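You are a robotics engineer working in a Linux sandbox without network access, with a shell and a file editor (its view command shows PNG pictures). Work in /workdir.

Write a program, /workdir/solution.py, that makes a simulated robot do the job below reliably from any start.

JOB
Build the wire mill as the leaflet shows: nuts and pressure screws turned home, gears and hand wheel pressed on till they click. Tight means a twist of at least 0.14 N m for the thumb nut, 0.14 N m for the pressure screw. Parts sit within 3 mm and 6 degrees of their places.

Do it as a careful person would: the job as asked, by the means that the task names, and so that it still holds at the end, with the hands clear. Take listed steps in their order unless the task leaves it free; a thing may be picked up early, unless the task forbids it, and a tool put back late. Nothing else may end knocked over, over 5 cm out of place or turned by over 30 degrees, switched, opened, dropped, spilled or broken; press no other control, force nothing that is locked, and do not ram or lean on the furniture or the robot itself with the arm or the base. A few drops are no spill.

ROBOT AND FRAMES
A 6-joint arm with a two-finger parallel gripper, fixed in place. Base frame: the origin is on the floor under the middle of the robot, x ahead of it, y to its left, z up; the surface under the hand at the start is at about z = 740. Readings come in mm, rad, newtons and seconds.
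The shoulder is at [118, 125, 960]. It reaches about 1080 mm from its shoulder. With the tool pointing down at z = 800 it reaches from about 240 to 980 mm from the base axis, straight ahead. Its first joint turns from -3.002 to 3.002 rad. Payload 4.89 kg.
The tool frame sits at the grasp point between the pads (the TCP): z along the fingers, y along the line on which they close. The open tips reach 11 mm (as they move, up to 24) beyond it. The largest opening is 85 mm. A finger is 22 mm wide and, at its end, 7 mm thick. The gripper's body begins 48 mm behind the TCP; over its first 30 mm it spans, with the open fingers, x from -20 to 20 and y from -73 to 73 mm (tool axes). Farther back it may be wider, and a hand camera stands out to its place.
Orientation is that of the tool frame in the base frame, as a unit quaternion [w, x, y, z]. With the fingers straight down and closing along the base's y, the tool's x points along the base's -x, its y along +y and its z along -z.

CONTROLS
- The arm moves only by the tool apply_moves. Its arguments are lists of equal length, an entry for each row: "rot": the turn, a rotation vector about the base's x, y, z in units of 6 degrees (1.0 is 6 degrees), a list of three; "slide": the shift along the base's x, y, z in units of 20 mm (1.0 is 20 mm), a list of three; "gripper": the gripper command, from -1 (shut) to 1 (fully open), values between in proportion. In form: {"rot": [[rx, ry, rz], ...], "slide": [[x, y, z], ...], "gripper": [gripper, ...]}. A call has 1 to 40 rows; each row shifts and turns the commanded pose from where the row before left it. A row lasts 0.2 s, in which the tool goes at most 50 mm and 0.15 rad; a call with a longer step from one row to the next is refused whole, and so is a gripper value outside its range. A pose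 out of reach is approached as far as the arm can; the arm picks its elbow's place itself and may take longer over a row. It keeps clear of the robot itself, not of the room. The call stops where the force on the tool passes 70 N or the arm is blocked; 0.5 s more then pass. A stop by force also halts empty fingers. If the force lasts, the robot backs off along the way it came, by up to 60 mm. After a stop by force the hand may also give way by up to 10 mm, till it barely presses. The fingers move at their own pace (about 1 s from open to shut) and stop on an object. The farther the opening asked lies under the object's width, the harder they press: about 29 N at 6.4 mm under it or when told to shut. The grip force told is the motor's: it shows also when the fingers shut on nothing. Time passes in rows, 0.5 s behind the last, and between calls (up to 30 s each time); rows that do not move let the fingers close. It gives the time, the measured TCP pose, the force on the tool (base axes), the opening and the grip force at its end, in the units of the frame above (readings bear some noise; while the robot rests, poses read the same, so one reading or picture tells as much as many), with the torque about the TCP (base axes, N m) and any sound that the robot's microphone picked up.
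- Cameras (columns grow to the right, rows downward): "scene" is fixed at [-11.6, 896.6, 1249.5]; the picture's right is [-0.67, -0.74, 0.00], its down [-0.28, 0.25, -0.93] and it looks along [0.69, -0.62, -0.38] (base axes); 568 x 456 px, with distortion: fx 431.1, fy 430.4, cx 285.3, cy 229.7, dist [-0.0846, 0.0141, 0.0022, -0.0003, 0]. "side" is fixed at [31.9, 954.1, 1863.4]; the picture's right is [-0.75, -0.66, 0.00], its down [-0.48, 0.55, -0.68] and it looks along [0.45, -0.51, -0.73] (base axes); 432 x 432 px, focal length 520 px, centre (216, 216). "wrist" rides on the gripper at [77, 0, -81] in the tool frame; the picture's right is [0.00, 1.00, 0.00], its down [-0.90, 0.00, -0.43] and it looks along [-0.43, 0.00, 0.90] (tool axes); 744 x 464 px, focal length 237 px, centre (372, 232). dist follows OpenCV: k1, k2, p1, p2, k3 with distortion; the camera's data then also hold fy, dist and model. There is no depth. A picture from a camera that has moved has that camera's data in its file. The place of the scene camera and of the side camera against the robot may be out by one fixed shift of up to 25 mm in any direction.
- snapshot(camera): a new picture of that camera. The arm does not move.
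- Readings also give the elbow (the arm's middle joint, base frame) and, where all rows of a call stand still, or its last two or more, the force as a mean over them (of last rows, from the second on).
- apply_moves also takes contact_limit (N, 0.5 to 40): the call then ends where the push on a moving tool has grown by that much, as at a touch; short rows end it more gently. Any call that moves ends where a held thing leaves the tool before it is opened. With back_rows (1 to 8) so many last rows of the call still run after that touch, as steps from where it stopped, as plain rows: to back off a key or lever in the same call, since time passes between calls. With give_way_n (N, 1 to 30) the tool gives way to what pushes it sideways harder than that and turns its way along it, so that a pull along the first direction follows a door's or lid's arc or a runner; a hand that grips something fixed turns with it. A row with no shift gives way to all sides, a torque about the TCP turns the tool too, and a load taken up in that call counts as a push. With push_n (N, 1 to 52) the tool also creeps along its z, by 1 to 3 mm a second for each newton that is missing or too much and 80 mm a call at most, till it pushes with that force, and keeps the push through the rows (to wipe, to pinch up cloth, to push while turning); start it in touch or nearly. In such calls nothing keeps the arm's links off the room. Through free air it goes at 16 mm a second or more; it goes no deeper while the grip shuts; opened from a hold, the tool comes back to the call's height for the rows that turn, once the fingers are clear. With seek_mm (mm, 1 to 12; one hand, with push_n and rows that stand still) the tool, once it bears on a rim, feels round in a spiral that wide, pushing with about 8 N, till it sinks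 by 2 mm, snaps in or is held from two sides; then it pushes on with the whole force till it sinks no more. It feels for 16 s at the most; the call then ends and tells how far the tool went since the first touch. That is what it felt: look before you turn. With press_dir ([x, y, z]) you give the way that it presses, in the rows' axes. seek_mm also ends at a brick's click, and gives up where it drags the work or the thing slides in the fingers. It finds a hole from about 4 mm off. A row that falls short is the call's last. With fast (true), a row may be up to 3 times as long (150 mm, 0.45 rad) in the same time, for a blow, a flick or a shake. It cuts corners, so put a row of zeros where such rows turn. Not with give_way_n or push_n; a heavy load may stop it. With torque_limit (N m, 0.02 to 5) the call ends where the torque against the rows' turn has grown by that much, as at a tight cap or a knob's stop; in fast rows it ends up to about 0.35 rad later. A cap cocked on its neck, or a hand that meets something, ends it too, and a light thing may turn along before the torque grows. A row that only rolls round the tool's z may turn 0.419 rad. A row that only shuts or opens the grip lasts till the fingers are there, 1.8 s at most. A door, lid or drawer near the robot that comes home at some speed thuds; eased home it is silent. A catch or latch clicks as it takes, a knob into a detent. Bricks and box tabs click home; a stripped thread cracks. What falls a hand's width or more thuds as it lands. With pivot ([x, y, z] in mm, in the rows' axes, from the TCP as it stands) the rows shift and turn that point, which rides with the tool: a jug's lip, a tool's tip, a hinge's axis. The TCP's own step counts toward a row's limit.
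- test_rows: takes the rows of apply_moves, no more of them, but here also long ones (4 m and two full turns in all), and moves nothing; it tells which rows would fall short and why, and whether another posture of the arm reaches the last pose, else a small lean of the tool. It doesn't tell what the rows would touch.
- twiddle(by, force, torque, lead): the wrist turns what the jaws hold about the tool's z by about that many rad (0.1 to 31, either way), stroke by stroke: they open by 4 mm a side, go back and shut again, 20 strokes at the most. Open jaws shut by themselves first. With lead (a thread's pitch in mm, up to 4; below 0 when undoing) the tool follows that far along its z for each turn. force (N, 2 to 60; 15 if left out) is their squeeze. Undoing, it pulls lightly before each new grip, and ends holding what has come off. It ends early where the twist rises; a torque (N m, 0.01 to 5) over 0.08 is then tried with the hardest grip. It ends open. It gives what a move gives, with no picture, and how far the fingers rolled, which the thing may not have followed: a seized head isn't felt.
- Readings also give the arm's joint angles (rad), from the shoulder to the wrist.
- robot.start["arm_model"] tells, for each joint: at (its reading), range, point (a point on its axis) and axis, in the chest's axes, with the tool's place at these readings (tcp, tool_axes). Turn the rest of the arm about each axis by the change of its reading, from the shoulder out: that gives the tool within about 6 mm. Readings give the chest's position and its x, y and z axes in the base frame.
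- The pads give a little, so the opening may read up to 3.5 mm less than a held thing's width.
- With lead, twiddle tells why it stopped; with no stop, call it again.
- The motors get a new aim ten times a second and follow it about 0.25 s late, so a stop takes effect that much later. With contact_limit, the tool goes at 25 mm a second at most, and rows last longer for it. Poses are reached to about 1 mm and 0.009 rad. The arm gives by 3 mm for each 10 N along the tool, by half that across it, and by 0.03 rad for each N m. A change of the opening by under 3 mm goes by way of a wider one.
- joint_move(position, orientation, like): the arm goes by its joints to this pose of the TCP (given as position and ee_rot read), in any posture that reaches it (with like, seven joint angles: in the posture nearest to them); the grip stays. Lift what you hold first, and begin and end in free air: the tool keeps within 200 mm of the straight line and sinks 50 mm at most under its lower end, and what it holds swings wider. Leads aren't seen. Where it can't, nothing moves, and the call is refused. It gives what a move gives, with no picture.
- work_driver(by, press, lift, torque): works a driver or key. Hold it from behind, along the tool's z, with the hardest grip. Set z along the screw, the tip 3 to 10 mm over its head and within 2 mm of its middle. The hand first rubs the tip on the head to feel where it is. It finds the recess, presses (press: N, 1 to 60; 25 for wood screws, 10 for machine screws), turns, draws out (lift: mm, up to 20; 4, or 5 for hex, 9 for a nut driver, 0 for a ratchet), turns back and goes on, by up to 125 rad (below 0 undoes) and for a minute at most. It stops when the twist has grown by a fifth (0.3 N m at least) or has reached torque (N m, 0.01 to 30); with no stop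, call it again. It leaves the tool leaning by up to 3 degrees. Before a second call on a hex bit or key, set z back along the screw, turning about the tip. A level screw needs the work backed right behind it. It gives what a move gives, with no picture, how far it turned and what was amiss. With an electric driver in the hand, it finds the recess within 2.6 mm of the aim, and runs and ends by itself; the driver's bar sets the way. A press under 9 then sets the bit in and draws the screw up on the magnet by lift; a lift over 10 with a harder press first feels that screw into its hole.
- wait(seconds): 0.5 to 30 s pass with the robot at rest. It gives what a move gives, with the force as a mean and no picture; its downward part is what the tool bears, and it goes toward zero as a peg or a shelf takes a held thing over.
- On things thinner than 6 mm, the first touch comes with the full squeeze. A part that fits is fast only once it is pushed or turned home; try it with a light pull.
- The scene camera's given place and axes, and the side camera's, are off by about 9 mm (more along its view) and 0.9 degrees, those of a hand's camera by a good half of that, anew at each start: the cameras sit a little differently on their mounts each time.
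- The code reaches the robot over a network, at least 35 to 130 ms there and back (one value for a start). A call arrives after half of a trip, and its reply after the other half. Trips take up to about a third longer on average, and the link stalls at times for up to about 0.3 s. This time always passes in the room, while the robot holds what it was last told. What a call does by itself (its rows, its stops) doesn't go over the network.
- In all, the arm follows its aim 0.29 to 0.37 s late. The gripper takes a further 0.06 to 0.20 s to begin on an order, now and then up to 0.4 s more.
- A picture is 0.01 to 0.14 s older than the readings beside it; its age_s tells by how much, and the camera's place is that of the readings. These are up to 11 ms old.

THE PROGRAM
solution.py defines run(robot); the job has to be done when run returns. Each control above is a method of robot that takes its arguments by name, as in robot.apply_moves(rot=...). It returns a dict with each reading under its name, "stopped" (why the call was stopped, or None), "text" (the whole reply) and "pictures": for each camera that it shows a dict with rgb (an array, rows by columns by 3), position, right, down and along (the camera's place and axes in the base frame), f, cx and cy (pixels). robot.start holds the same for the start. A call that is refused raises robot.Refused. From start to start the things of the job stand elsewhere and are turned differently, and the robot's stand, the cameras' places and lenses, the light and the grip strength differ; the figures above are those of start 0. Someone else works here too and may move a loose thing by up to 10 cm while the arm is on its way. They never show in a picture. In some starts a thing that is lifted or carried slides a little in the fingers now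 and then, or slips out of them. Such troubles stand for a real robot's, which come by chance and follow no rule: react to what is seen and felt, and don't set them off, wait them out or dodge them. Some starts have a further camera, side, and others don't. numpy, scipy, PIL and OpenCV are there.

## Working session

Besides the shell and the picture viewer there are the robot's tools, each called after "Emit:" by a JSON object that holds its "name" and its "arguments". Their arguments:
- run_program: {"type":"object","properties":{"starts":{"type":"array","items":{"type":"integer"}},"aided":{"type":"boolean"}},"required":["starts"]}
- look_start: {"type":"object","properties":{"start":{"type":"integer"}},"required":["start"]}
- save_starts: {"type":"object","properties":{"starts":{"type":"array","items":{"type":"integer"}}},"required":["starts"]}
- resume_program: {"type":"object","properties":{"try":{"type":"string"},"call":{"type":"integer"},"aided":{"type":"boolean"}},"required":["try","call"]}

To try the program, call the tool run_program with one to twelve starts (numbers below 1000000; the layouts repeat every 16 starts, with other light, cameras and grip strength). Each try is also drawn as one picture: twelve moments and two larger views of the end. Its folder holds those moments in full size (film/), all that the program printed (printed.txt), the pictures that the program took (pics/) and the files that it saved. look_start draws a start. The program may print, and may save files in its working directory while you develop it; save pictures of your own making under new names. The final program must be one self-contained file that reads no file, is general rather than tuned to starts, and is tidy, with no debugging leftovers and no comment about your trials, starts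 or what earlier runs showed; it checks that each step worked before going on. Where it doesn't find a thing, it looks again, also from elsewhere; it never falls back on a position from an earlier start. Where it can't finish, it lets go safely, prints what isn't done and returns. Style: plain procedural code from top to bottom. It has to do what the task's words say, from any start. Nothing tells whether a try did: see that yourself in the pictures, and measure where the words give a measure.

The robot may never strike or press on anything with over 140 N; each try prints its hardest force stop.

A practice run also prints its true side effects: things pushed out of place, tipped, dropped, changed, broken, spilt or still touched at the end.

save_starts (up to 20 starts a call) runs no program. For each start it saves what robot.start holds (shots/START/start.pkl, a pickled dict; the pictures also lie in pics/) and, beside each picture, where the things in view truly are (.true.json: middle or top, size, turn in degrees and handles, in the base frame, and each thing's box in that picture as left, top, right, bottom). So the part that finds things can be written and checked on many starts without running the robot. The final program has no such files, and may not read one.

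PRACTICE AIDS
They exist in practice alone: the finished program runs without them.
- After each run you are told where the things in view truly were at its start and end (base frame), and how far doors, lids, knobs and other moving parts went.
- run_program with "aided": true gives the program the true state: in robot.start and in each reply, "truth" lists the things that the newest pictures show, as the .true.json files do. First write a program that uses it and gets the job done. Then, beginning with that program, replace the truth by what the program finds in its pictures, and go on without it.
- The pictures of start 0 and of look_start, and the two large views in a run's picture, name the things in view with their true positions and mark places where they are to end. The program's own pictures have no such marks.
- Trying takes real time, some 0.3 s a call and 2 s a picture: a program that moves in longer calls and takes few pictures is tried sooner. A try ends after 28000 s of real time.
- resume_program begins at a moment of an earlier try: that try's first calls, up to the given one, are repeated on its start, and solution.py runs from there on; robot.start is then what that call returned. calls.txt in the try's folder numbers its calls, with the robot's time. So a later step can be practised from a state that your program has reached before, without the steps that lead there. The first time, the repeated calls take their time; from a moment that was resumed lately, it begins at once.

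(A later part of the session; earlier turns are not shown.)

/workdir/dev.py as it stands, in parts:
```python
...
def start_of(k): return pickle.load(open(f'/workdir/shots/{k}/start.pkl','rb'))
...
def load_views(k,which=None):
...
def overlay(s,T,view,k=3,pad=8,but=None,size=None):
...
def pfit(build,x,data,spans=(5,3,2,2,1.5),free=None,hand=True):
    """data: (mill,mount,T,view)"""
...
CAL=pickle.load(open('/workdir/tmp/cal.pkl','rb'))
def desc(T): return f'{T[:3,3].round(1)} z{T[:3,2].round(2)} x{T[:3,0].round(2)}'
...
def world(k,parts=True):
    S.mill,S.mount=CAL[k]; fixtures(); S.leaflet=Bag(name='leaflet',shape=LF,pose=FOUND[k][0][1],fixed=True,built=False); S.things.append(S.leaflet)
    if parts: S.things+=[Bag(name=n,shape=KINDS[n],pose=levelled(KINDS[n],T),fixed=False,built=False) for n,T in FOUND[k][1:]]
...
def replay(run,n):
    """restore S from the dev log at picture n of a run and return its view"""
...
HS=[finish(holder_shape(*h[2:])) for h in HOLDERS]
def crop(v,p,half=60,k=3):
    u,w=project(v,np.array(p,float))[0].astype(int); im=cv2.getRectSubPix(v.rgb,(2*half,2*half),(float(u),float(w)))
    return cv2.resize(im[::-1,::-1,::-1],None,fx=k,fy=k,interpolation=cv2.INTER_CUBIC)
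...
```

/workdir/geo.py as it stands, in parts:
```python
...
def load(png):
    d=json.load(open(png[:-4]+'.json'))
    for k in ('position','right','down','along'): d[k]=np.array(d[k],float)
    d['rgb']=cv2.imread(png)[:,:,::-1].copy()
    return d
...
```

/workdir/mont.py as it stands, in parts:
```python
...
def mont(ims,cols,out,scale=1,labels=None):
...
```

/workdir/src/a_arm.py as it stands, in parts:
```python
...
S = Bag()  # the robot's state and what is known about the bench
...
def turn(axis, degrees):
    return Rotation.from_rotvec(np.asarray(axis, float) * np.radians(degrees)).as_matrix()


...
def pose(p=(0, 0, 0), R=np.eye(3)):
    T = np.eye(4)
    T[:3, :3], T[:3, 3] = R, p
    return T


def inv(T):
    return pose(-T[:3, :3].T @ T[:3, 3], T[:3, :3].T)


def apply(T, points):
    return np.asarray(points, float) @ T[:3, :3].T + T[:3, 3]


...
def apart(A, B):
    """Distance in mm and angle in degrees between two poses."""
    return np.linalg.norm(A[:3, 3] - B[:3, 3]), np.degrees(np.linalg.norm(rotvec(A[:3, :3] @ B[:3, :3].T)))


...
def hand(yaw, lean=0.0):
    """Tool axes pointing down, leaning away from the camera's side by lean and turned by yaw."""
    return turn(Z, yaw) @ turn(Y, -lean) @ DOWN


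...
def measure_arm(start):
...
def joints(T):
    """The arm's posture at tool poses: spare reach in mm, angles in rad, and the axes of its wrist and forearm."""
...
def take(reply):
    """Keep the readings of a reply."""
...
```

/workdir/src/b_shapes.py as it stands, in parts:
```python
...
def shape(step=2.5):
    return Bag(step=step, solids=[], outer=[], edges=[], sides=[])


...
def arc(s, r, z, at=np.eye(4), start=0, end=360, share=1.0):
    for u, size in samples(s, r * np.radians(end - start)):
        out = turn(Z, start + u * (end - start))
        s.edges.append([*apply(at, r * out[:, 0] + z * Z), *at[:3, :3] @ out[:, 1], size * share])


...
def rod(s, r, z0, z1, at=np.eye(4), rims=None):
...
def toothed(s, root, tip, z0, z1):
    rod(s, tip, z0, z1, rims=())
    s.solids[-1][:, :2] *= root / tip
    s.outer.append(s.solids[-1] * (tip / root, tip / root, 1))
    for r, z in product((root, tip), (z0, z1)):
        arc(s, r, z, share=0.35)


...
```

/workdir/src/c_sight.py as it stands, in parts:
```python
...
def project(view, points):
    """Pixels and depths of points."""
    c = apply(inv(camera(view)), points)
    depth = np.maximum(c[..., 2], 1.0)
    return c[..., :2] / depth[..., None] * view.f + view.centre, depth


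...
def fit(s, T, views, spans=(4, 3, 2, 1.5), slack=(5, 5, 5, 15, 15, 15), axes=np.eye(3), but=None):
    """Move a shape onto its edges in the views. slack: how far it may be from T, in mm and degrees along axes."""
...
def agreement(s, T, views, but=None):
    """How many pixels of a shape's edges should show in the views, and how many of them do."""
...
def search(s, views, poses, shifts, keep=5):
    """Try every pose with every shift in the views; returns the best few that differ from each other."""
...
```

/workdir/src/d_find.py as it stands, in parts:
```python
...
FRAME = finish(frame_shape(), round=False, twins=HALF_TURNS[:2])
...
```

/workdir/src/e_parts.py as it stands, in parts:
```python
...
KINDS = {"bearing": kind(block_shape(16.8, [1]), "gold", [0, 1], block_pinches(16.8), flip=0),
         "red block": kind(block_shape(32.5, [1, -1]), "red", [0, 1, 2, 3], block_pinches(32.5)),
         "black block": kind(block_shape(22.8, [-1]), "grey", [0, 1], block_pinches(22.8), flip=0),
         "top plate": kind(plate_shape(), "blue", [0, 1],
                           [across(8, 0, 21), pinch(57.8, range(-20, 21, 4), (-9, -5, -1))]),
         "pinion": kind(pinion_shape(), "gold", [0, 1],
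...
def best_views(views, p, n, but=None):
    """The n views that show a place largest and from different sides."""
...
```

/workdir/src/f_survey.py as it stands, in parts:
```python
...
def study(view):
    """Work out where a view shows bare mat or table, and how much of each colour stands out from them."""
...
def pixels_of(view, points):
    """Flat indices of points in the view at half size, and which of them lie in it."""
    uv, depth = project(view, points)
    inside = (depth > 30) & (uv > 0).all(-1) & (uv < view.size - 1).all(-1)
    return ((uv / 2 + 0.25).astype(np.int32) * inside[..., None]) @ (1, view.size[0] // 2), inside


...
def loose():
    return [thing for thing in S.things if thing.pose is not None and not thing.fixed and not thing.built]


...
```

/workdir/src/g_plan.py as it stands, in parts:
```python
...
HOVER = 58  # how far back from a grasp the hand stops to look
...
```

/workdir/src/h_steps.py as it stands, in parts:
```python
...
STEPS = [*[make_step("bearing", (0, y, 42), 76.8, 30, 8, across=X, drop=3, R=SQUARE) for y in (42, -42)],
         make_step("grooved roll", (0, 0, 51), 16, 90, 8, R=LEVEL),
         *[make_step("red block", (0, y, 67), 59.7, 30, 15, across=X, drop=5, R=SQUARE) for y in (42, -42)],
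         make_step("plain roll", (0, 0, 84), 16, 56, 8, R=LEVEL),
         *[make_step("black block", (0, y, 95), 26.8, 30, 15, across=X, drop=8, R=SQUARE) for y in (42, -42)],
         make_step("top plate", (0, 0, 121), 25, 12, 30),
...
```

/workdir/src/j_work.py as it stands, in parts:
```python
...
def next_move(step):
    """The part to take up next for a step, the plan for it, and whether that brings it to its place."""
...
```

View /workdir/tmp/m.png

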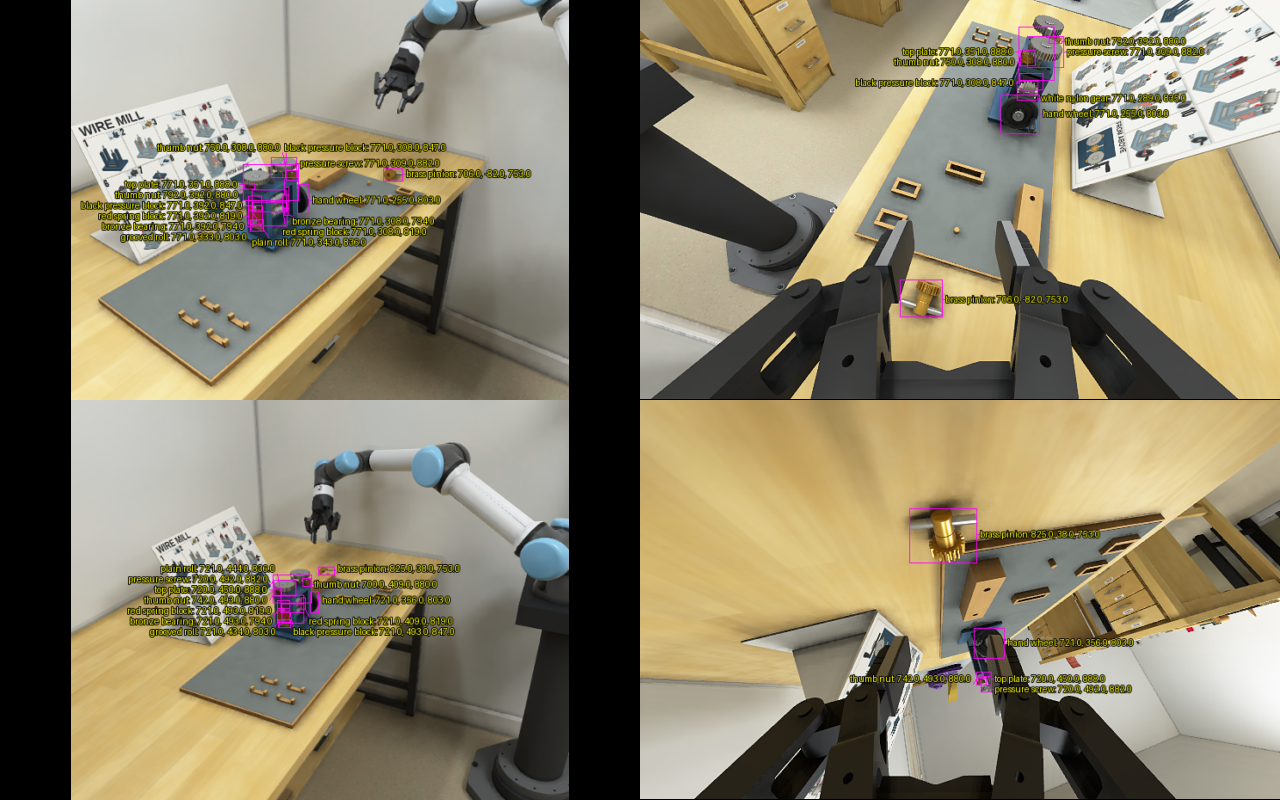

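```bash
cd /workdir && cat >> dev.py <<'E'
def restore(run,step):
    s=pickle.load(open(f'/workdir/runs/{run}/state{step}.pkl','rb')); S.mill,S.mount=s['mill'],s['mount']; S.things=[]; measure_arm(start_of(int(run.split('start')[1])%16))
    for nm,T,b in s['things']:
        sh={'frame':FRAME,'leaflet':LF}.get(nm) or (HS[len([t for t in S.things if t.name=='holder'])] if nm=='holder' else KINDS[nm])
        S.things.append(Bag(name=nm,shape=sh,pose=T,built=b,fixed=nm in('frame','leaflet','holder')))
        if nm=='leaflet': S.leaflet=S.things[-1]
E
cat > tmp/t34.py <<'E'
exec(open('/workdir/dev.py').read())
def hunt(name): return [t for t in loose() if t.name==name]
for run,ps in (('015_start4',[(-51.5,-420.6,90.7),(-52,-418.7,101.7)]),('015_start15',[(120.9,-417.2,89.4),(126.5,-433.7,90.3)])):
    restore(run,16); S.tool=pose((0,-42,203),hand(90 if run.endswith('4') else -90)); th,p,d=next_move(STEPS[16]); T=th.pose@p.G@pose(-HOVER*Z); print(desc(T))
    for q in ps:
        L=apply(inv(S.mill),np.array(joints(pose(q,T[:3,:3])).links)+S.arm.base); print(q,L.reshape(-1,3).round().tolist())
# wall-table junction from pictures
ims=[]
for k in (4,15,7,9):
    S.mill,S.mount=CAL[k]; V=load_views(k,[2,3]); 
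    for v in V:
        im=v.rgb[:,:,::-1].copy()
        for y in (-650,-700,-750,-800):
            uv,d=project(v,np.array([(x,y,-12) for x in range(-240,500,20)]))
            for q in uv[d>30]: cv2.circle(im,tuple(q.astype(int)),1,(0,0,255),-1)
        for x in (400,450,500,550):
            uv,d=project(v,np.array([(x,y,-12) for y in range(-800,800,20)]))
            for q in uv[d>30]: cv2.circle(im,tuple(q.astype(int)),1,(255,0,0),-1)
        ims.append(im[::-1,::-1].copy())
mont([ims[i] for i in (0,2,4,6)],2,'tmp/m.png')
E
python tmp/t34.py
```

```text
[ -57.  -483.5   47.2] z[-0.09  0.85 -0.52] x[0.17 0.53 0.83]
(-51.5, -420.6, 90.7) [[-35.0, -575.0, 185.0], [-28.0, -643.0, 226.0], [-24.0, -630.0, 209.0], [-95.0, -585.0, 295.0], [-89.0, -589.0, 288.0], [-168.0, -714.0, 288.0], [-157.0, -696.0, 288.0], [-461.0, -510.0, 488.0]]
(-52, -418.7, 101.7) [[-36.0, -574.0, 196.0], [-29.0, -642.0, 237.0], [-25.0, -628.0, 220.0], [-95.0, -583.0, 306.0], [-89.0, -587.0, 299.0], [-169.0, -712.0, 299.0], [-158.0, -694.0, 299.0], [-464.0, -507.0, 493.0]]
[ 125.3 -450.9   56.7] z[-0.29  0.72 -0.63] x[0.06 0.68 0.74]
(120.9, -417.2, 89.4) [[174.0, -547.0, 205.0], [198.0, -605.0, 255.0], [199.0, -593.0, 237.0], [110.0, -563.0, 311.0], [118.0, -566.0, 305.0], [71.0, -706.0, 305.0], [78.0, -686.0, 305.0], [-307.0, -567.0, 375.0]]
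(126.5, -433.7, 90.3) [[180.0, -564.0, 206.0], [203.0, -621.0, 256.0], [205.0, -609.0, 237.0], [117.0, -579.0, 313.0], [124.0, -581.0, 307.0], [75.0, -721.0, 307.0], [82.0, -701.0, 307.0], [-302.0, -575.0, 360.0]]
```

View /workdir/tmp/m.png

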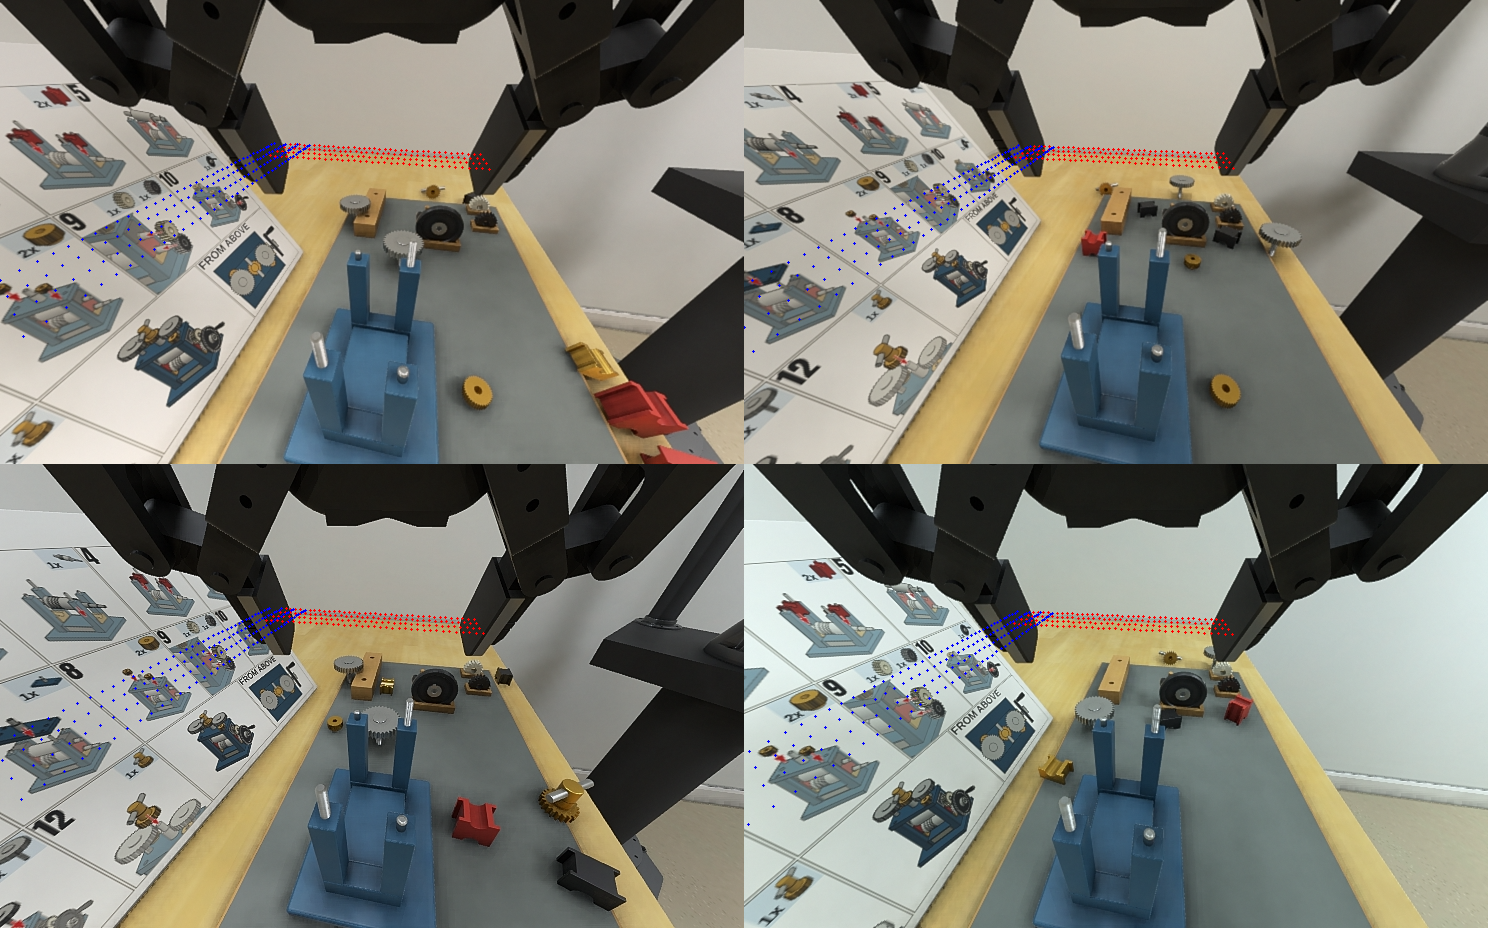

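```bash
cd /workdir && cat tmp/t22.py; cat > tmp/t35.py <<'E'
import glob,re,sys,numpy as np
for d in sorted(glob.glob(f'/workdir/runs/{sys.argv[1]}_start*'),key=lambda s:int(s.split('start')[1])):
    L=open(d+'/log.txt').read().split('\n')
    for i,l in enumerate(L):
        m=re.search(r'p(\d+) inhand ([a-z ]+) \[([^\]]*)\] \[(.*)\] <',l)
        if m:
            sh=np.array(eval('['+m[3]+']')); ds=eval('['+m[4].replace('] [','],[')+']'); b=np.argmax(sh+np.r_[.06,np.zeros(len(sh)-1)])
            e=re.search(r'err \[([^\]]*)\] tilt (\d+)',L[i+1]); err=np.array(eval('['+e[1]+']')) if e else np.zeros(3)
            big=np.linalg.norm(err)>1.8 and np.linalg.norm(err)<30
            if b or big or sh[0]<.25: print(d.split('start')[1],'p'+m[1],m[2],sh,b,ds[b],'err',err if np.linalg.norm(err)<30 else '-',e and e[2])
E
python tmp/t35.py 015
```

```text
exec(open('/workdir/dev.py').read())
import re
def true_centre(name,c):
    w=name.split(); th=[(apply(inv(S.mill),t['centre']),t) for t in S.truth if t['name'].split()[-1]==w[-1] and (w[-1] not in('block','gear','roll') or t['name'].split()[0]==w[0])]
    return min(th,key=lambda e:np.linalg.norm(e[0]-c)) if th else (c*np.nan,{'tilt':-1})
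for d in sorted(glob.glob(f'runs/{sys.argv[1]}_start*')):
    out=[]; n=0
    for l in open(d+'/log.txt'):
        w=l.split()
        if len(w)>3 and w[3]=='inhand':
            s=pickle.load(open(f'{d}/st/{w[2]}.pkl','rb')); S.mill=s['mill']; S.truth=s['truth']; k=KINDS[s['held']]; T=s['tool']@s['hold']; c=apply(T,(k.hull.min(0)+k.hull.max(0))/2)
            p,t=true_centre(s['held'],c); e=(p-c)@s['tool'][:3,:3]; n+=1
            if 2<np.linalg.norm(e)<30 and float(w[0])<700: out.append(f"{w[2]} {s['held']} {e.round(1)} t{t['tilt']}")
    print(d[5:],n,'; '.join(out))
0 p70 pinion [0.37 0.46 0.48 0.35] 2 [-2.4, -0.1, 2.5, 0.5, 4.2, 9.7] err [-2.   1.2 -2.6] 0
1 p22 bearing [0.61 0.69 0.59 0.42] 1 [-1.3, -0.0, 1.5, -0.1, 1.5, 0.0] err [ 0.8 -0.2 -1.3] 1
3 p66 pinion [0.37 0.32 0.51 0.32] 2 [-1.7, -0.1, 2.7, -0.8, 3.6, -9.6] err [ 1.6  1.4 -3.2] 0
4 p32 red block [0.46 0.55 0.49 0.45] 1 [1.1, 0.1, 0.8, 0.9, 2.9, 0.1] err [-0.6  0.1 -1.3] 158
6 p41 black block [0.54 0.68 0.61 0.44] 1 [-1.0, 0.0, 1.0, 0.5, -3.9, 0.0] err [0.6 1.3 0.5] 22
6 p70 pinion [0.36 0.44 0.51 0.34] 2 [-1.5, 0.0, 3.0, 0.5, 4.1, 9.8] err [-1.6  0.6 -3. ] 0
7 p51 thumb nut [0.52 0.63 0.63 0.66] 3 [2.4, 0.0, -3.1, 0.6, -0.8, 0.3] err [-0.  -4.3  2.3] 21
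7 p77 pinion [0.36 0.45 0.31 0.5 ] 3 [-2.1, -0.1, 3.5, 0.5, 4.6, 9.7] err [-1.6  1.4 -3. ] 1
8 p45 thumb nut [0.47 0.54 0.53 0.29] 1 [-3.5, -0.1, 3.1, -0.4, -4.7, -5.9] err [ 2.9 -1.6 -2.8] 3
8 p50 thumb nut [0.53 0.6  0.6  0.6 ] 1 [-2.8, -0.0, 2.8, -0.1, -1.9, -0.7] err [ 3.1  1.6 -3.4] 0
8 p68 hand wheel [0.35 0.45 0.38 0.47] 3 [0.2, -0.1, 0.5, -2.9, -2.0, -5.6] err [-0.24  0.17  0.99] 89
9 p54 thumb nut [0.52 0.48 0.59 0.34] 2 [-0.9, -0.1, 0.4, -1.1, -2.6, -1.4] err [ 0.72  0.71 -0.41] 0
9 p82 pinion [0.36 0.42 0.37 0.32] 0 [-0.03, 0.02, 0.03, -0.14, -0.83, 0.17] err [ 2.2 -0.  -3.2] 0
13 p43 black block [0.18 0.32 0.28 0.27] 1 [-5.9, -0.0, 17.2, -0.8, -3.6, -0.2] err [18.1 10.8 16.1] 0
13 p63 black gear [0.24 0.16 0.2  0.16] 0 [-0.28, 0.03, -0.1, -0.07, -0.97, 0.06] err [ 0.   -0.43  0.03] 90
13 p92 pressure screw [0.23 0.22 0.22 0.13] 0 [-0.0, -0.0, 0.0, -0.1, 1.8, 0.2] err - 0
13 p95 pinion [0.26 0.41 0.26 0.32] 1 [-2.9, 0.1, 2.2, 0.2, -2.2, -7.3] err [ 2.7  1.3 -3. ] 1
15 p47 red block [0.45 0.71 0.43 0.71] 1 [-0.5, -0.0, 4.3, 0.0, -1.4, 0.1] err [-0.44  0.18 -0.27] 179
```

```bash
cd /workdir && sed -i 's/ and float(w\[0\])<700//; s/if 2<np/if 1.7<np/' tmp/t22.py && for r in 013 014 015; do python tmp/t22.py $r; done; cat > tmp/t34.py <<'E'
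exec(open('/workdir/dev.py').read())
ims=[]
for run,n,name in (('015_start0',70,'pinion'),('015_start13',95,'pinion'),('015_start8',45,'thumb nut'),('015_start7',51,'thumb nut')):
    v=replay(run,n); T=S.tool@S.hold; s=KINDS[name]
    ims+=[cv2.resize(crop(v,T[:3,3],int(s.radius*2.2),1),(380,380),interpolation=cv2.INTER_CUBIC),overlay(s,T,v,size=380)]
mont(ims,4,'tmp/m.png')
E
python tmp/t34.py
```

```text
013_start1 11 p21 bearing [-1.7  0.1  0.9] t1
013_start7 12 
014_start0 28 p26 grooved roll [-0.1 -0.1  3.7] t90; p62 hand wheel [-4.2 -0.2  0.6] t90; p85 pressure screw [ 0.2 -0.2  4.6] t1; p86 pressure screw [ 3.8  0.2 -0.2] t15; p87 pressure screw [ 3.3  0.4 -2.1] t2; p88 pressure screw [ 3.8  0.2 -2.5] t2; p91 pressure screw [ 5.7 -0.2 -1.6] t23; p92 pressure screw [ 7.1 -0.1 -6.6] t3; p93 pressure screw [ -4.7   0.8 -15.2] t62
014_start10 22 p54 thumb nut [ 3.   0.4 -2. ] t180; p55 thumb nut [ 7.6 -0.4 -9.5] t107; p65 thumb nut [-4.6 -0.  -0.3] t90; p71 thumb nut [-1.5  0.5  1. ] t1
014_start2 37 p60 hand wheel [1.7 0.2 0.3] t90
014_start4 28 p59 hand wheel [-4.6  0.   0.4] t90; p69 pressure screw [2.7 0.6 0.3] t6; p127 pinion [-1.4  0.1  1.3] t102
014_start5 20 p37 plain roll [-0.4 -0.4  1.8] t90; p76 pressure screw [ 0.  -0.9  1.6] t1
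014_start9 35 p79 thumb nut [-2.6  0.2  1. ] t90; p101 pinion [-1.6  0.3  1.9] t102
015_start0 19 
015_start1 17 
015_start11 19 p61 hand wheel [ 1.9  0.1 -0.1] t90
015_start12 20 p59 black gear [-1.   0.9  1. ] t89
015_start13 18 p43 black block [20.3 -0.2 13.4] t0; p66 hand wheel [ 1.7  0.7 -0.3] t90
015_start15 19 p47 red block [0.  0.1 4.1] t179; p82 hand wheel [ 1.8  0.3 -0.4] t89
015_start3 17 
015_start4 18 
015_start6 19 
015_start7 21 
015_start8 18 
015_start9 23 p65 hand wheel [ 1.8 -0.1  0.4] t90; p76 pinion [-0.6 -1.   1.3] t18
```

View /workdir/tmp/m.png

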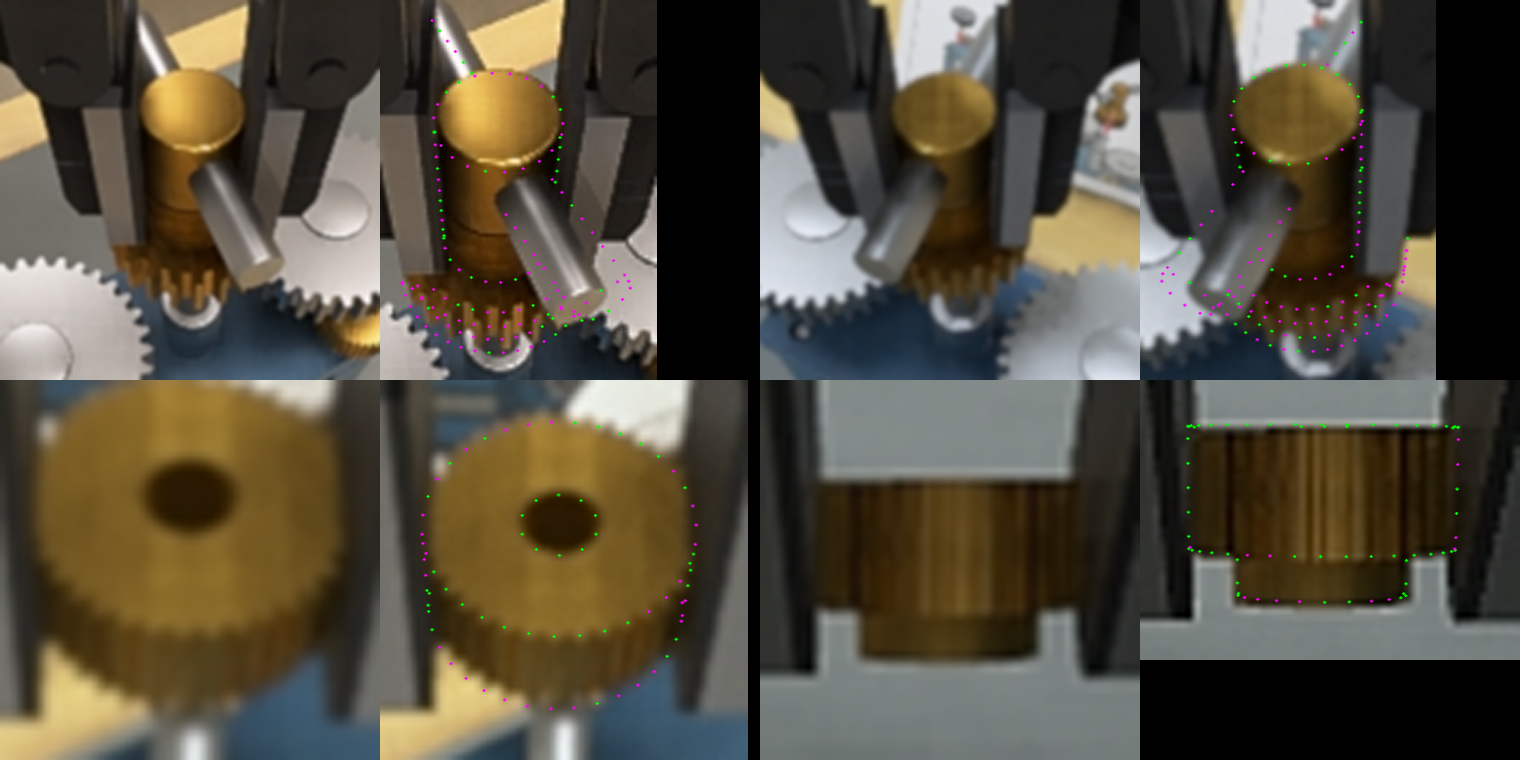

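```bash
cd /workdir && cat > tmp/t36.py <<'E'
exec(open('/workdir/dev.py').read())
import re
def collect(name,what):
    D=[]
    for d in sorted(glob.glob('runs/015_start*')):
        for l in open(d+'/log.txt'):
            m=re.search(rf'p(\d+) {what} {name} (.*)',l)
            if m:
                v=replay(d[5:],int(m[1])); s=KINDS[name]
                if what=='inhand': T=S.tool@S.hold
                else:
                    c=[t for t in S.things if t.name==name and t.pose is not None and not t.built]; T=min(c,key=lambda t:apart(t.pose,S.tool)[0]).pose
                    if float(m[2].split()[0])<s.enough*1.25: continue
                    T=fit(s,T,[v],(4,3,2,1.5),(1.5,1.5,1e-3,1e-3,1e-3,4),but=min(c,key=lambda t:apart(t.pose,S.tool)[0]))
                if name=='pinion' and what=='inhand':
                    T=max((fit(s,T@pose(R=turn(Z,a)),[v],(3,2,1.5),(.01,.01,.01,.01,.01,6),T[:3,:3]) for a in (-10,0,10)),key=lambda U:agreement(s,U,[v])[1])
                D.append((S.mill,S.mount,T,v))
    S.things=[]; print(name,what,len(D)); return D
def nut(p):
    s = shape(2); rod(s, p.r, p.z0, p.z1); rod(s, p.rc, p.zb, p.z0)
    for z in (p.zb, p.z1): arc(s, p.h, z)
    return s
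def pin(p):
    s = shape(); toothed(s, p.root, p.tip, p.z0, p.z1); rod(s, p.r, p.z1, p.top); rod(s, p.rb, -p.l, p.l, pose((0, 0, p.zb), turn(Y, 90))); return s
def scr(p):
    s = shape(3); toothed(s, p.root, p.tip, p.z0, p.z1); rod(s, p.rc, p.z1, p.zc, rims=[p.zc]); rod(s, p.rs, p.zb, p.z0); return s
for what in ('inhand','confirm'):
    pfit(nut,dict(r=10.99,z0=-3.02,z1=6.8,rc=7,zb=-6.8,h=3.1),collect('thumb nut',what),spans=(2,1.5,1.5))
    pfit(pin,dict(root=14.4,tip=17,z0=-18,z1=-8.3,r=8.8,top=19.5,rb=4,l=28,zb=12.8),collect('pinion',what),spans=(3,2,1.5,1.5))
    pfit(scr,dict(root=24.7,tip=27.2,z0=-5,z1=5,rc=8.9,zc=6.4,rs=4,zb=-40.2),collect('pressure screw',what),spans=(3,2,1.5,1.5))
E
python tmp/t36.py
```

```text
thumb nut inhand 29
r=10.86 z0=-2.52 z1=7.00 rc=7.28 zb=-7.32 h=3.11 | med 0.53
pinion inhand 11
root=14.05 tip=16.69 z0=-17.34 z1=-9.23 r=8.49 top=19.39 rb=4.02 l=27.77 zb=12.83 | med 0.48
pressure screw inhand 28
root=25.08 tip=27.49 z0=-5.02 z1=4.74 rc=8.94 zc=6.11 rs=3.65 zb=-41.34 | med 0.55
thumb nut confirm 31
r=11.18 z0=-2.59 z1=6.83 rc=7.31 zb=-7.13 h=2.96 | med 0.2
pinion confirm 12
root=14.51 tip=16.78 z0=-18.05 z1=-9.09 r=8.56 top=19.49 rb=4.03 l=27.86 zb=12.76 | med 0.32
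pressure screw confirm 30
root=25.10 tip=27.48 z0=-2.48 z1=4.67 rc=8.83 zc=6.60 rs=4.00 zb=-40.20 | med 0.31
```

```bash
cd /workdir && grep -ho "heard: [a-z ,]*" runs/015_start*/replies.txt | sort | uniq -c; for k in 0 1 3 4 6 7 9 11 12 13 15; do echo -n "$k: "; awk '/STEP/{s=$5} /stroke/{n[s]++; if($NF!="None") st[s]=st[s] " " $5 "@" $10} END{for(i=9;i<16;i++) if(n[i]) printf "s%d n=%d stop%s | ",i,n[i],st[i]; print ""}' runs/015_start$k/log.txt; done; awk '/STEP 14/,/STEP 15/' runs/015_start0/log.txt | cut -c1-200 | grep -v there | sed -n '1,14p;25,40p'; awk '/STEP 14/,/STEP 15/' runs/015_start13/log.txt | cut -c1-170 | grep -v "there\|stroke\|err" | head -40
```

```text
     16 heard: snap
     18 heard: snap 
      1 heard: thud 
0: s9 n=8 stop 7@-0.02 | s10 n=8 stop 7@-0.03 | s14 n=18 stop 17@0.02 | s15 n=18 stop 17@0.01 | 
1: s9 n=8 stop 7@0.07 | s10 n=8 stop 7@-0.06 | s14 n=18 stop 17@-0.02 | s15 n=18 stop 17@-0.01 | 
3: s9 n=8 stop 7@-0.04 | s10 n=8 stop 7@-0.01 | s14 n=18 stop 17@-0.04 | s15 n=18 stop 17@-0.02 | 
4: s9 n=8 stop 7@-0.03 | s10 n=8 stop 7@0.05 | s14 n=18 stop 17@-0.02 | s15 n=18 stop 17@-0.01 | 
6: s9 n=8 stop 7@0.05 | s10 n=8 stop 7@0.02 | s14 n=18 stop 17@0.01 | s15 n=18 stop 17@-0.01 | 
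7: s9 n=8 stop 7@0.01 | s10 n=8 stop 7@-0.03 | s14 n=18 stop 17@0.06 | s15 n=18 stop 17@-0.01 | 
9: s9 n=8 stop 7@-0.02 | s10 n=8 stop 7@0.02 | s14 n=18 stop 17@-0.01 | s15 n=18 stop 17@0.02 | 
11: s9 n=8 stop 7@-0.01 | s10 n=8 stop 7@-0.02 | s14 n=18 stop 17@-0.06 | s15 n=18 stop 17@0.00 | 
12: s9 n=8 stop 7@0.02 | s10 n=8 stop 7@-0.02 | s14 n=18 stop 17@0.01 | s15 n=18 stop 17@-0.07 | 
13: s9 n=8 stop 7@-0.01 | s10 n=8 stop 7@-0.03 | s14 n=18 stop 17@0.00 | s15 n=18 stop 17@0.00 | 
15: s9 n=8 stop 7@-0.07 | s10 n=8 stop 7@0.03 | s14 n=18 stop 17@0.02 | s15 n=18 stop 17@0.00 | 
 703.0 #372 p62 STEP 14 pressure screw
   cpu 75 real 1389
 703.0 #372 p62 plan pressure screw True 50 68 0.97 0.00 0.00 0.00 <[-151.9,-206.2,40.2] z[-0.0,0.0,1.0] x[1.0,-0.05,0.0]>
 712.6 #374 p63 confirm pressure screw 0.33 [0.3] 0.94 0.63 False <[-152.3,-205.8,40.2] z[-0.0,0.0,1.0] x[1.0,-0.05,0.0]>
      err [-235.6,-8.5,0.1] tilt 0
 720.5 #380 p63 gripped pressure screw 50 50.70 [0.39,-0.09,0.58]
 725.0 #383 p64 inhand pressure screw [0.37,0.28,0.28,0.25] [[0.39,-0.23,-0.37,0.02,0.27,0.03] [-6.0,-0.0,6.0,-0.1,-4.4,-1.9] [-7.5,0.0,7.4,0.7,-12.5,5.3] [-5.7,0.0,12.3,-0.4,18.2,3.3]] <[-0.8,42.7,17
      err [-84.1,240.0,134.0] tilt 0
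 732.0 #389 p64 entered True 4.07 [0.2,-0.0,-1.8]
 733.0 #390 p64 deep False 4.07 0.00 [-0.6,-0.3,4.9]
 744.8 #396 p64 stroke 0 50.80 8.00 [-0.1,-0.2,0.2] [-0.01 -0.01 -0.07] -59.77 None
 750.6 #398 p64 stroke 1 50.80 8.40 [2.9,3.0,0.5] [-0.01 -0.02 0.05] -60.02 None
 755.7 #400 p64 stroke 2 50.70 8.00 [-0.8,0.6,0.5] [0.01 -0.02 0.05] -60.24 None
 760.5 #402 p64 stroke 3 50.90 8.30 [0.8,1.1,-0.5] [0.03 0.05 0.02] -60.24 None
 821.0 #426 p64 stroke 14 51.20 7.70 [0.0,0.3,-0.4] [-0.01 0.01 0.06] -59.91 None
 825.9 #428 p64 stroke 15 51.30 8.10 [3.7,2.9,0.1] [-0.02 -0.01 0.01] -60.49 None
 831.0 #430 p64 stroke 16 51.30 8.00 [2.8,2.4,-0.4] [0.01 0.00 0.05] -59.91 None
 835.9 #432 p64 stroke 17 51.20 9.40 [-0.7,1.1,0.3] [-0.01 0.02 -0.14] -44.13 stopped in row 7: the torque grew by the amount asked; the commanded pose is now the measured one
 851.7 #435 p64 twiddle 0.22 53.24 the twist at the wrist rose to the torque asked for
 853.2 #437 p65 seated pressure screw [[0.34 359.90 [-0.5,0.5,-4.2]] [0.23 371.58 [0.88,-0.25,0.23]]]
      true 
 853.2 #437 p65 STEP 15 pressure screw
 708.0 #380 p67 STEP 14 pressure screw
   cpu 83 real 1352
 708.0 #380 p67 plan pressure screw True 50 68 1.00 0.00 0.00 0.00 <[146.5,-371.4,28.2] z[-0.0,-0.0,1.0] x[1.0,-0.0,0.0]>
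 716.8 #382 p68 confirm pressure screw 0.23 [0.25] 1.00 0.32 False <[146.1,-371.4,28.2] z[-0.0,-0.0,1.0] x[1.0,-0.0,0.0]>
 724.1 #388 p71 find pressure screw 0.27 0.86 <[146.3,-370.9,28.2] z[-0.0,-0.0,1.0] x[1.0,0.09,0.0]>
 724.1 #388 p71 plan pressure screw True 50 68 0.98 0.00 0.00 0.00 <[-24.1,-391.3,28.2] z[-0.0,0.0,1.0] x[0.14,-0.99,0.0]>
 737.1 #390 p72 confirm pressure screw 0.24 [0.24] 1.00 0.38 False <[-23.7,-391.4,28.2] z[-0.0,0.0,1.0] x[0.14,-0.99,0.0]>
 744.3 #396 p75 find pressure screw 0.25 0.86 <[-23.6,-390.9,28.2] z[-0.0,0.0,1.0] x[1.0,0.05,0.0]>
 744.3 #396 p75 plan pressure screw True 50 68 1.00 0.00 0.00 0.00 <[146.3,-370.9,28.2] z[-0.0,-0.0,1.0] x[1.0,0.09,0.0]>
 754.9 #398 p76 confirm pressure screw 0.25 [0.26] 1.00 0.65 False <[145.7,-370.6,28.2] z[-0.0,-0.0,1.0] x[1.0,0.09,0.0]>
 762.2 #404 p79 find pressure screw 0.26 0.86 <[146.3,-371.0,28.2] z[0.0,-0.0,1.0] x[1.0,-0.05,-0.0]>
 762.2 #404 p79 plan pressure screw True 50 68 0.99 0.00 0.00 0.00 <[-23.6,-390.9,28.2] z[-0.0,0.0,1.0] x[1.0,0.05,0.0]>
 773.7 #406 p80 confirm pressure screw 0.24 [0.24] 1.00 0.85 False <[-24.0,-391.6,28.2] z[-0.0,0.0,1.0] x[1.0,0.05,0.0]>
 781.0 #412 p83 find pressure screw 0.28 0.86 <[-23.7,-390.7,28.9] z[-0.08,-0.13,0.99] x[1.0,-0.02,0.08]>
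 781.0 #412 p83 plan pressure screw True 50 68 0.99 0.00 0.00 0.00 <[146.3,-371.0,28.2] z[0.0,-0.0,1.0] x[1.0,-0.05,-0.0]>
 794.2 #414 p84 confirm pressure screw 0.23 [0.24] 1.00 0.86 False <[145.7,-370.4,28.2] z[0.0,-0.0,1.0] x[1.0,-0.05,-0.0]>
 801.4 #420 p87 find pressure screw 0.27 0.86 <[146.2,-371.2,28.2] z[-0.0,-0.0,1.0] x[1.0,-0.0,0.0]>
 801.4 #420 p87 plan pressure screw True 50 68 1.00 0.00 0.00 0.00 <[146.2,-371.2,28.2] z[-0.0,-0.0,1.0] x[1.0,-0.0,0.0]>
 813.0 #422 p88 confirm pressure screw 0.20 [0.2] 0.98 0.30 True <[146.0,-371.4,28.2] z[-0.0,-0.0,1.0] x[1.0,-0.0,0.0]>
 821.2 #428 p88 gripped pressure screw 50 50.70 [-0.96,-0.22,0.8]
 826.5 #431 p89 inhand pressure screw [0.26,0.19,0.18,0.13] [[0.88,0.07,-0.78,-0.0,-0.19,-0.08] [-2.5,-0.0,4.5,-0.0,-1.4,-0.3] [-1.7,0.0,9.9,0.7,21.4,-3.9] [-3.6,0.0,6.6,
 832.4 #436 p89 entered True 4.38 [0.0,0.4,-2.7]
 833.3 #437 p89 deep False 4.28 0.00 [-0.5,0.0,5.0]
 948.8 #481 p89 twiddle 0.22 55.30 the twist at the wrist rose to the torque asked for
 950.4 #483 p90 seated pressure screw [[0.26 353.99 [-0.8,0.1,-4.7]] [0.28 356.88 [-0.2,-0.7,-3.0]]]
      true [-0.1,42.0,130.7] tilt 0
 950.4 #483 p90 STEP 15 pressure screw
```

```bash
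cd /workdir && cat > tmp/t37.py <<'E'
exec(open('/workdir/dev.py').read())
R={}
for k in range(16):
    world(k); V=load_views(k,range(5,15))
    for v in V:
        study(v); small=cv2.resize(v.rgb,None,fx=.5,fy=.5,interpolation=cv2.INTER_AREA); v.light=np.log(small[...,1].astype(np.float32)+6)-S.grey[0]
    for t in loose():
        if t.shape.colour!='grey': continue
        L=[];F=[]
        for v in best_views(V,t.pose[:3,3],4,t):
            i,ins=pixels_of(v,apply(t.pose,t.shape.probes)); i=i[ins&v.bare.take(i)]; L+=list(v.light.take(i))
        L=np.array(L); R.setdefault(t.name,[]).append((np.mean(L<-.45),np.median(L),np.mean(L>.15)))
for n,r in R.items():
    r=np.array(r); print(f'{n:15s} dark share',np.percentile(r[:,0],[0,10,50,90,100]),'median',np.percentile(r[:,1],[0,50,100]),'bright',np.percentile(r[:,2],[0,50,100]))
E
python tmp/t37.py
```

```text
grooved roll    dark share [0.   0.   0.02 0.04 0.06] median [-0.06  0.09  0.21] bright [0.25 0.43 0.63]
plain roll      dark share [0.   0.   0.02 0.03 0.04] median [0.01 0.14 0.29] bright [0.23 0.5  0.69]
black block     dark share [0.39 0.55 0.7  0.9  1.  ] median [-1.03 -0.69 -0.37] bright [0.   0.   0.01]
white gear      dark share [0. 0. 0. 0. 0.] median [0.05 0.32 0.51] bright [0.25 0.88 1.  ]
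black gear      dark share [1. 1. 1. 1. 1.] median [-1.41 -1.2  -0.92] bright [0. 0. 0.]
hand wheel      dark share [0.88 0.91 0.97 0.98 1.  ] median [-1.58 -1.48 -1.28] bright [0. 0. 0.]
pressure screw  dark share [0.01 0.02 0.08 0.11 0.16] median [0.06 0.22 0.48] bright [0.27 0.65 0.89]
```

```bash
cd /workdir && for k in 1 8 13 15; do grep -B2 -A0 "left the tool" runs/015_start$k/replies.txt | cut -c1-110 | sed "s/^/$k /"; done; awk '/STEP 7/,/STEP 8/' runs/015_start13/log.txt | cut -c1-200 | grep -v "there"; grep -A6 "^#181 " runs/015_start13/replies.txt | cut -c1-200; grep -H thud runs/015*/replies.txt | cut -c1-250;  cat > tmp/t34.py <<'E'
exec(open('/workdir/dev.py').read())
ims=[]
for n in (43,44,45,46):
    v=replay('015_start13',n); ims.append(v.rgb[::-1,::-1,::-1].copy())
    print(n,S.gap,[(apply(inv(S.mill),t['centre']).round(),t['tilt']) for t in S.truth if 'black pres' in t['name']])
mont(ims[:2],2,'tmp/m.png')
E
python tmp/t34.py
```

```text
1 #198 330.1 apply_moves 1  p[19.5,307.7,37.4] F[0.4,-0.0,-0.3] T[0.13,-0.05,0.05] gap 16.0 38.6 mean force: [-0
1 #199 331.4 apply_moves 3  p[19.7,307.6,61.1] F[0.5,0.2,-4.5] T[-0.02,0.02,-0.0] gap 16.0 39.3 
1 #200 333.5 apply_moves 40  p[19.7,289.0,98.6] F[-0.0,-0.7,-0.2] T[-0.0,-0.02,0.02] gap 0.0 30.6 stopped in row
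8 #310 610.3 apply_moves 1  p[-150.5,-294.6,35.0] F[1.0,-0.0,-0.2] T[-0.02,0.03,0.02] gap 30.9 31.2 mean force: 
8 #311 611.6 apply_moves 3  p[-150.2,-294.5,58.9] F[0.3,0.1,-1.4] T[-0.05,0.02,-0.05] gap 30.9 30.6 
8 #312 613.8 apply_moves 10  p[-50.9,-177.6,107.7] F[0.6,0.9,-0.8] T[-0.04,0.05,0.01] gap 0.0 24.7 stopped in ro
8 --
8 #461 920.4 apply_moves 1  p[-90.6,128.9,43.0] F[0.0,0.4,-0.1] T[0.01,0.05,0.01] gap 50.8 30.2 mean force: [-0.
8 #462 921.6 apply_moves 3  p[-91.3,129.8,66.6] F[-0.5,0.7,-2.5] T[-0.01,0.01,0.01] gap 50.8 30.7 
8 #463 924.2 apply_moves 7  p[-10.2,169.4,63.3] F[0.3,0.8,0.5] T[-0.04,0.01,-0.02] gap 0.0 25.1 stopped in row 7
13 #150 257.7 apply_moves 1  p[92.6,-183.2,33.7] F[-0.7,0.6,-0.0] T[-0.01,0.0,0.0] gap 22.9 23.1 mean force: [-0.
13 #151 259.0 apply_moves 3  p[91.8,-183.7,57.1] F[0.1,-0.0,-0.8] T[-0.02,0.0,0.0] gap 22.9 22.4 
13 #152 261.0 apply_moves 12  p[57.6,-98.2,153.7] F[-1.3,1.8,1.4] T[-0.09,-0.06,0.01] gap 0.1 18.8 stopped in row
15 #54 112.9 apply_moves 1  p[-51.4,141.1,28.4] F[0.9,0.3,-0.4] T[-0.04,0.03,0.01] gap 23.1 41.7 mean force: [0.1
15 #55 114.3 apply_moves 3  p[-52.1,139.7,53.0] F[0.1,0.7,-0.6] T[0.01,-0.0,-0.02] gap 17.7 1.3 
15 #56 115.3 apply_moves 13  p[-52.5,140.4,60.3] F[0.3,-0.0,0.2] T[0.01,-0.01,-0.02] gap 0.1 33.6 stopped in row 
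15 --
15 #188 332.3 apply_moves 3  p[-45.0,151.7,61.0] F[-0.6,-0.1,-0.7] T[0.01,-0.0,-0.0] gap 22.8 41.5 
15 #189 341.2 apply_moves 40  p[-2.0,-31.7,187.9] F[0.7,1.1,-0.6] T[0.03,-0.01,0.01] gap 22.0 41.8 
15 #190 342.7 apply_moves 4  p[-0.9,-41.2,187.9] F[0.5,-0.1,-0.2] T[0.01,0.01,-0.0] gap 0.2 34.1 stopped in row 4
15 --
15 #303 526.0 apply_moves 1  p[-73.9,-160.2,26.7] F[0.1,0.8,-0.8] T[0.03,-0.03,-0.04] gap 21.6 42.0 mean force: [
15 #304 527.4 apply_moves 3  p[-72.8,-159.8,51.0] F[1.0,-0.5,0.1] T[-0.01,-0.03,-0.03] gap 21.6 41.9 
15 #305 530.3 apply_moves 12  p[12.7,32.2,200.3] F[0.2,0.6,0.6] T[-0.02,0.01,-0.04] gap 0.0 30.8 heard: thud | st
 301.0 #177 p41 STEP 7 black block
   cpu 65 real 606
 301.0 #177 p41 plan black block False 33.60 48.60 1.78 0.00 22.50 45.50 <[129.6,-178.5,-0.7] z[0.99,0.15,0.0] x[-0.0,0.0,1.0]>
 306.6 #179 p42 confirm black block 0.50 [0.5,0.44] 0.99 0.84 False <[129.7,-178.1,-0.7] z[0.99,0.14,0.0] x[-0.0,0.0,1.0]>
      err [-0.17,-0.08,-0.38] tilt 90
 311.2 #182 p42 gripped black block 33.60 33.90 [-0.04,0.06,-0.42]
 316.1 #185 p43 inhand black block [0.18,0.32,0.28,0.27] [[-0.1,-0.0,0.2,-0.1,-1.1,0.1] [-5.9,-0.0,17.2,-0.8,-3.6,-0.2] [-11.3,-0.0,4.2,0.8,23.7,0.4] [2.9,0.0,6.8,-0.1,-17.8,0.1]] <[-105.0,-52.2,27.8]
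      err [18.1,10.8,16.1] tilt 0
 317.4 #186 p43 TROUBLE the black block slipped out of the fingers
 328.4 #194 p46 find black block 0.39 0.44 <[-135.3,-69.1,11.4] z[-0.0,-0.0,1.0] x[0.88,0.48,0.0]>
 328.4 #194 p46 plan black block True 22.60 37.60 1.47 7.50 0.00 0.00 <[-135.3,-69.1,11.4] z[-0.0,-0.0,1.0] x[0.88,0.48,0.0]>
 333.8 #196 p47 confirm black block 0.56 [0.56,0.51] 0.99 0.20 False <[-135.2,-69.3,11.4] z[-0.0,0.0,1.0] x[0.88,0.47,0.0]>
      err [-0.11,-0.33,-0.28] tilt 0
 338.3 #199 p47 gripped black block 22.60 22.70 [-0.01,-0.09,0.63]
 343.0 #202 p48 inhand black block [0.6,0.6,0.55,0.5] [[-0.2,-0.1,1.1,-0.0,-1.2,-0.1] [-1.0,-0.1,2.1,-0.0,-1.6,-0.4] [-1.2,-0.1,2.2,0.0,2.2,-0.4] [-1.2,-0.0,2.0,0.1,6.7,-0.4]] <[-0.5,-42.0,150.2] z[-0
      err [0.6,-0.0,-1.5] tilt 1
 348.8 #206 p48 entered False 21.16 [2.8,-0.5,-1.4]
 350.1 #207 p48 deep False 8.27 7.50 [1.3,-0.9,-0.9]
 353.3 #210 p49 seated black block [[0.56 239.67 [0.02,0.38,0.21]] [0.55 251.92 [-0.17,0.37,0.62]]]
      true [-0.1,42.0,95.7] tilt 0 [-0.1,-42.0,95.7] tilt 0
 353.3 #210 p49 STEP 8 top plate
#181 309.9 apply_moves 5 {'contact_limit': 5} p[136.1,-177.4,14.8] F[-0.4,0.9,-0.6] T[-0.02,0.01,0.01] gap 48.2 0.0 
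#182 311.2 apply_moves 1  p[136.1,-177.5,14.9] F[0.8,-0.0,-0.1] T[0.03,-0.02,-0.01] gap 33.9 22.6 mean force: [-0.29, 0.13, 0.18]
#183 312.5 apply_moves 3  p[136.5,-177.0,39.1] F[-0.5,0.0,-0.6] T[0.01,-0.02,0.02] gap 33.9 22.2 
#184 316.1 apply_moves 14  p[-129.7,-66.3,47.3] F[0.0,0.2,0.7] T[-0.05,0.02,-0.02] gap 33.9 0.0 
#186 317.4 apply_moves 2  p[-141.6,-71.9,47.5] F[7.4,1.7,12.4] T[0.15,-0.27,-0.06] gap 24.6 22.4 
#187 319.4 apply_moves 1  p[-141.7,-72.0,47.5] F[0.4,-0.2,0.8] T[0.0,0.01,-0.01] gap 29.9 0.1 mean force: [0.27, 0.09, -0.14]
#188 320.5 apply_moves 2  p[-160.0,-80.2,59.5] F[-0.4,0.2,0.7] T[0.0,0.02,-0.03] gap 29.9 0.1 
runs/015_start15/replies.txt:#305 530.3 apply_moves 12  p[12.7,32.2,200.3] F[0.2,0.6,0.6] T[-0.02,0.01,-0.04] gap 0.0 30.8 heard: thud | stopped in row 12: the held thing left the tool; the commanded pose is now the measured one
43 33.9 [(array([-0., 42., 96.]), 0), (array([-123.,  -63.,   12.]), 0)]
44 85.4 [(array([-0., 42., 96.]), 0), (array([-135.,  -69.,   12.]), 0)]
45 85.4 [(array([-0., 42., 96.]), 0), (array([-135.,  -69.,   12.]), 0)]
46 85.4 [(array([-0., 42., 96.]), 0), (array([-135.,  -69.,   12.]), 0)]
```

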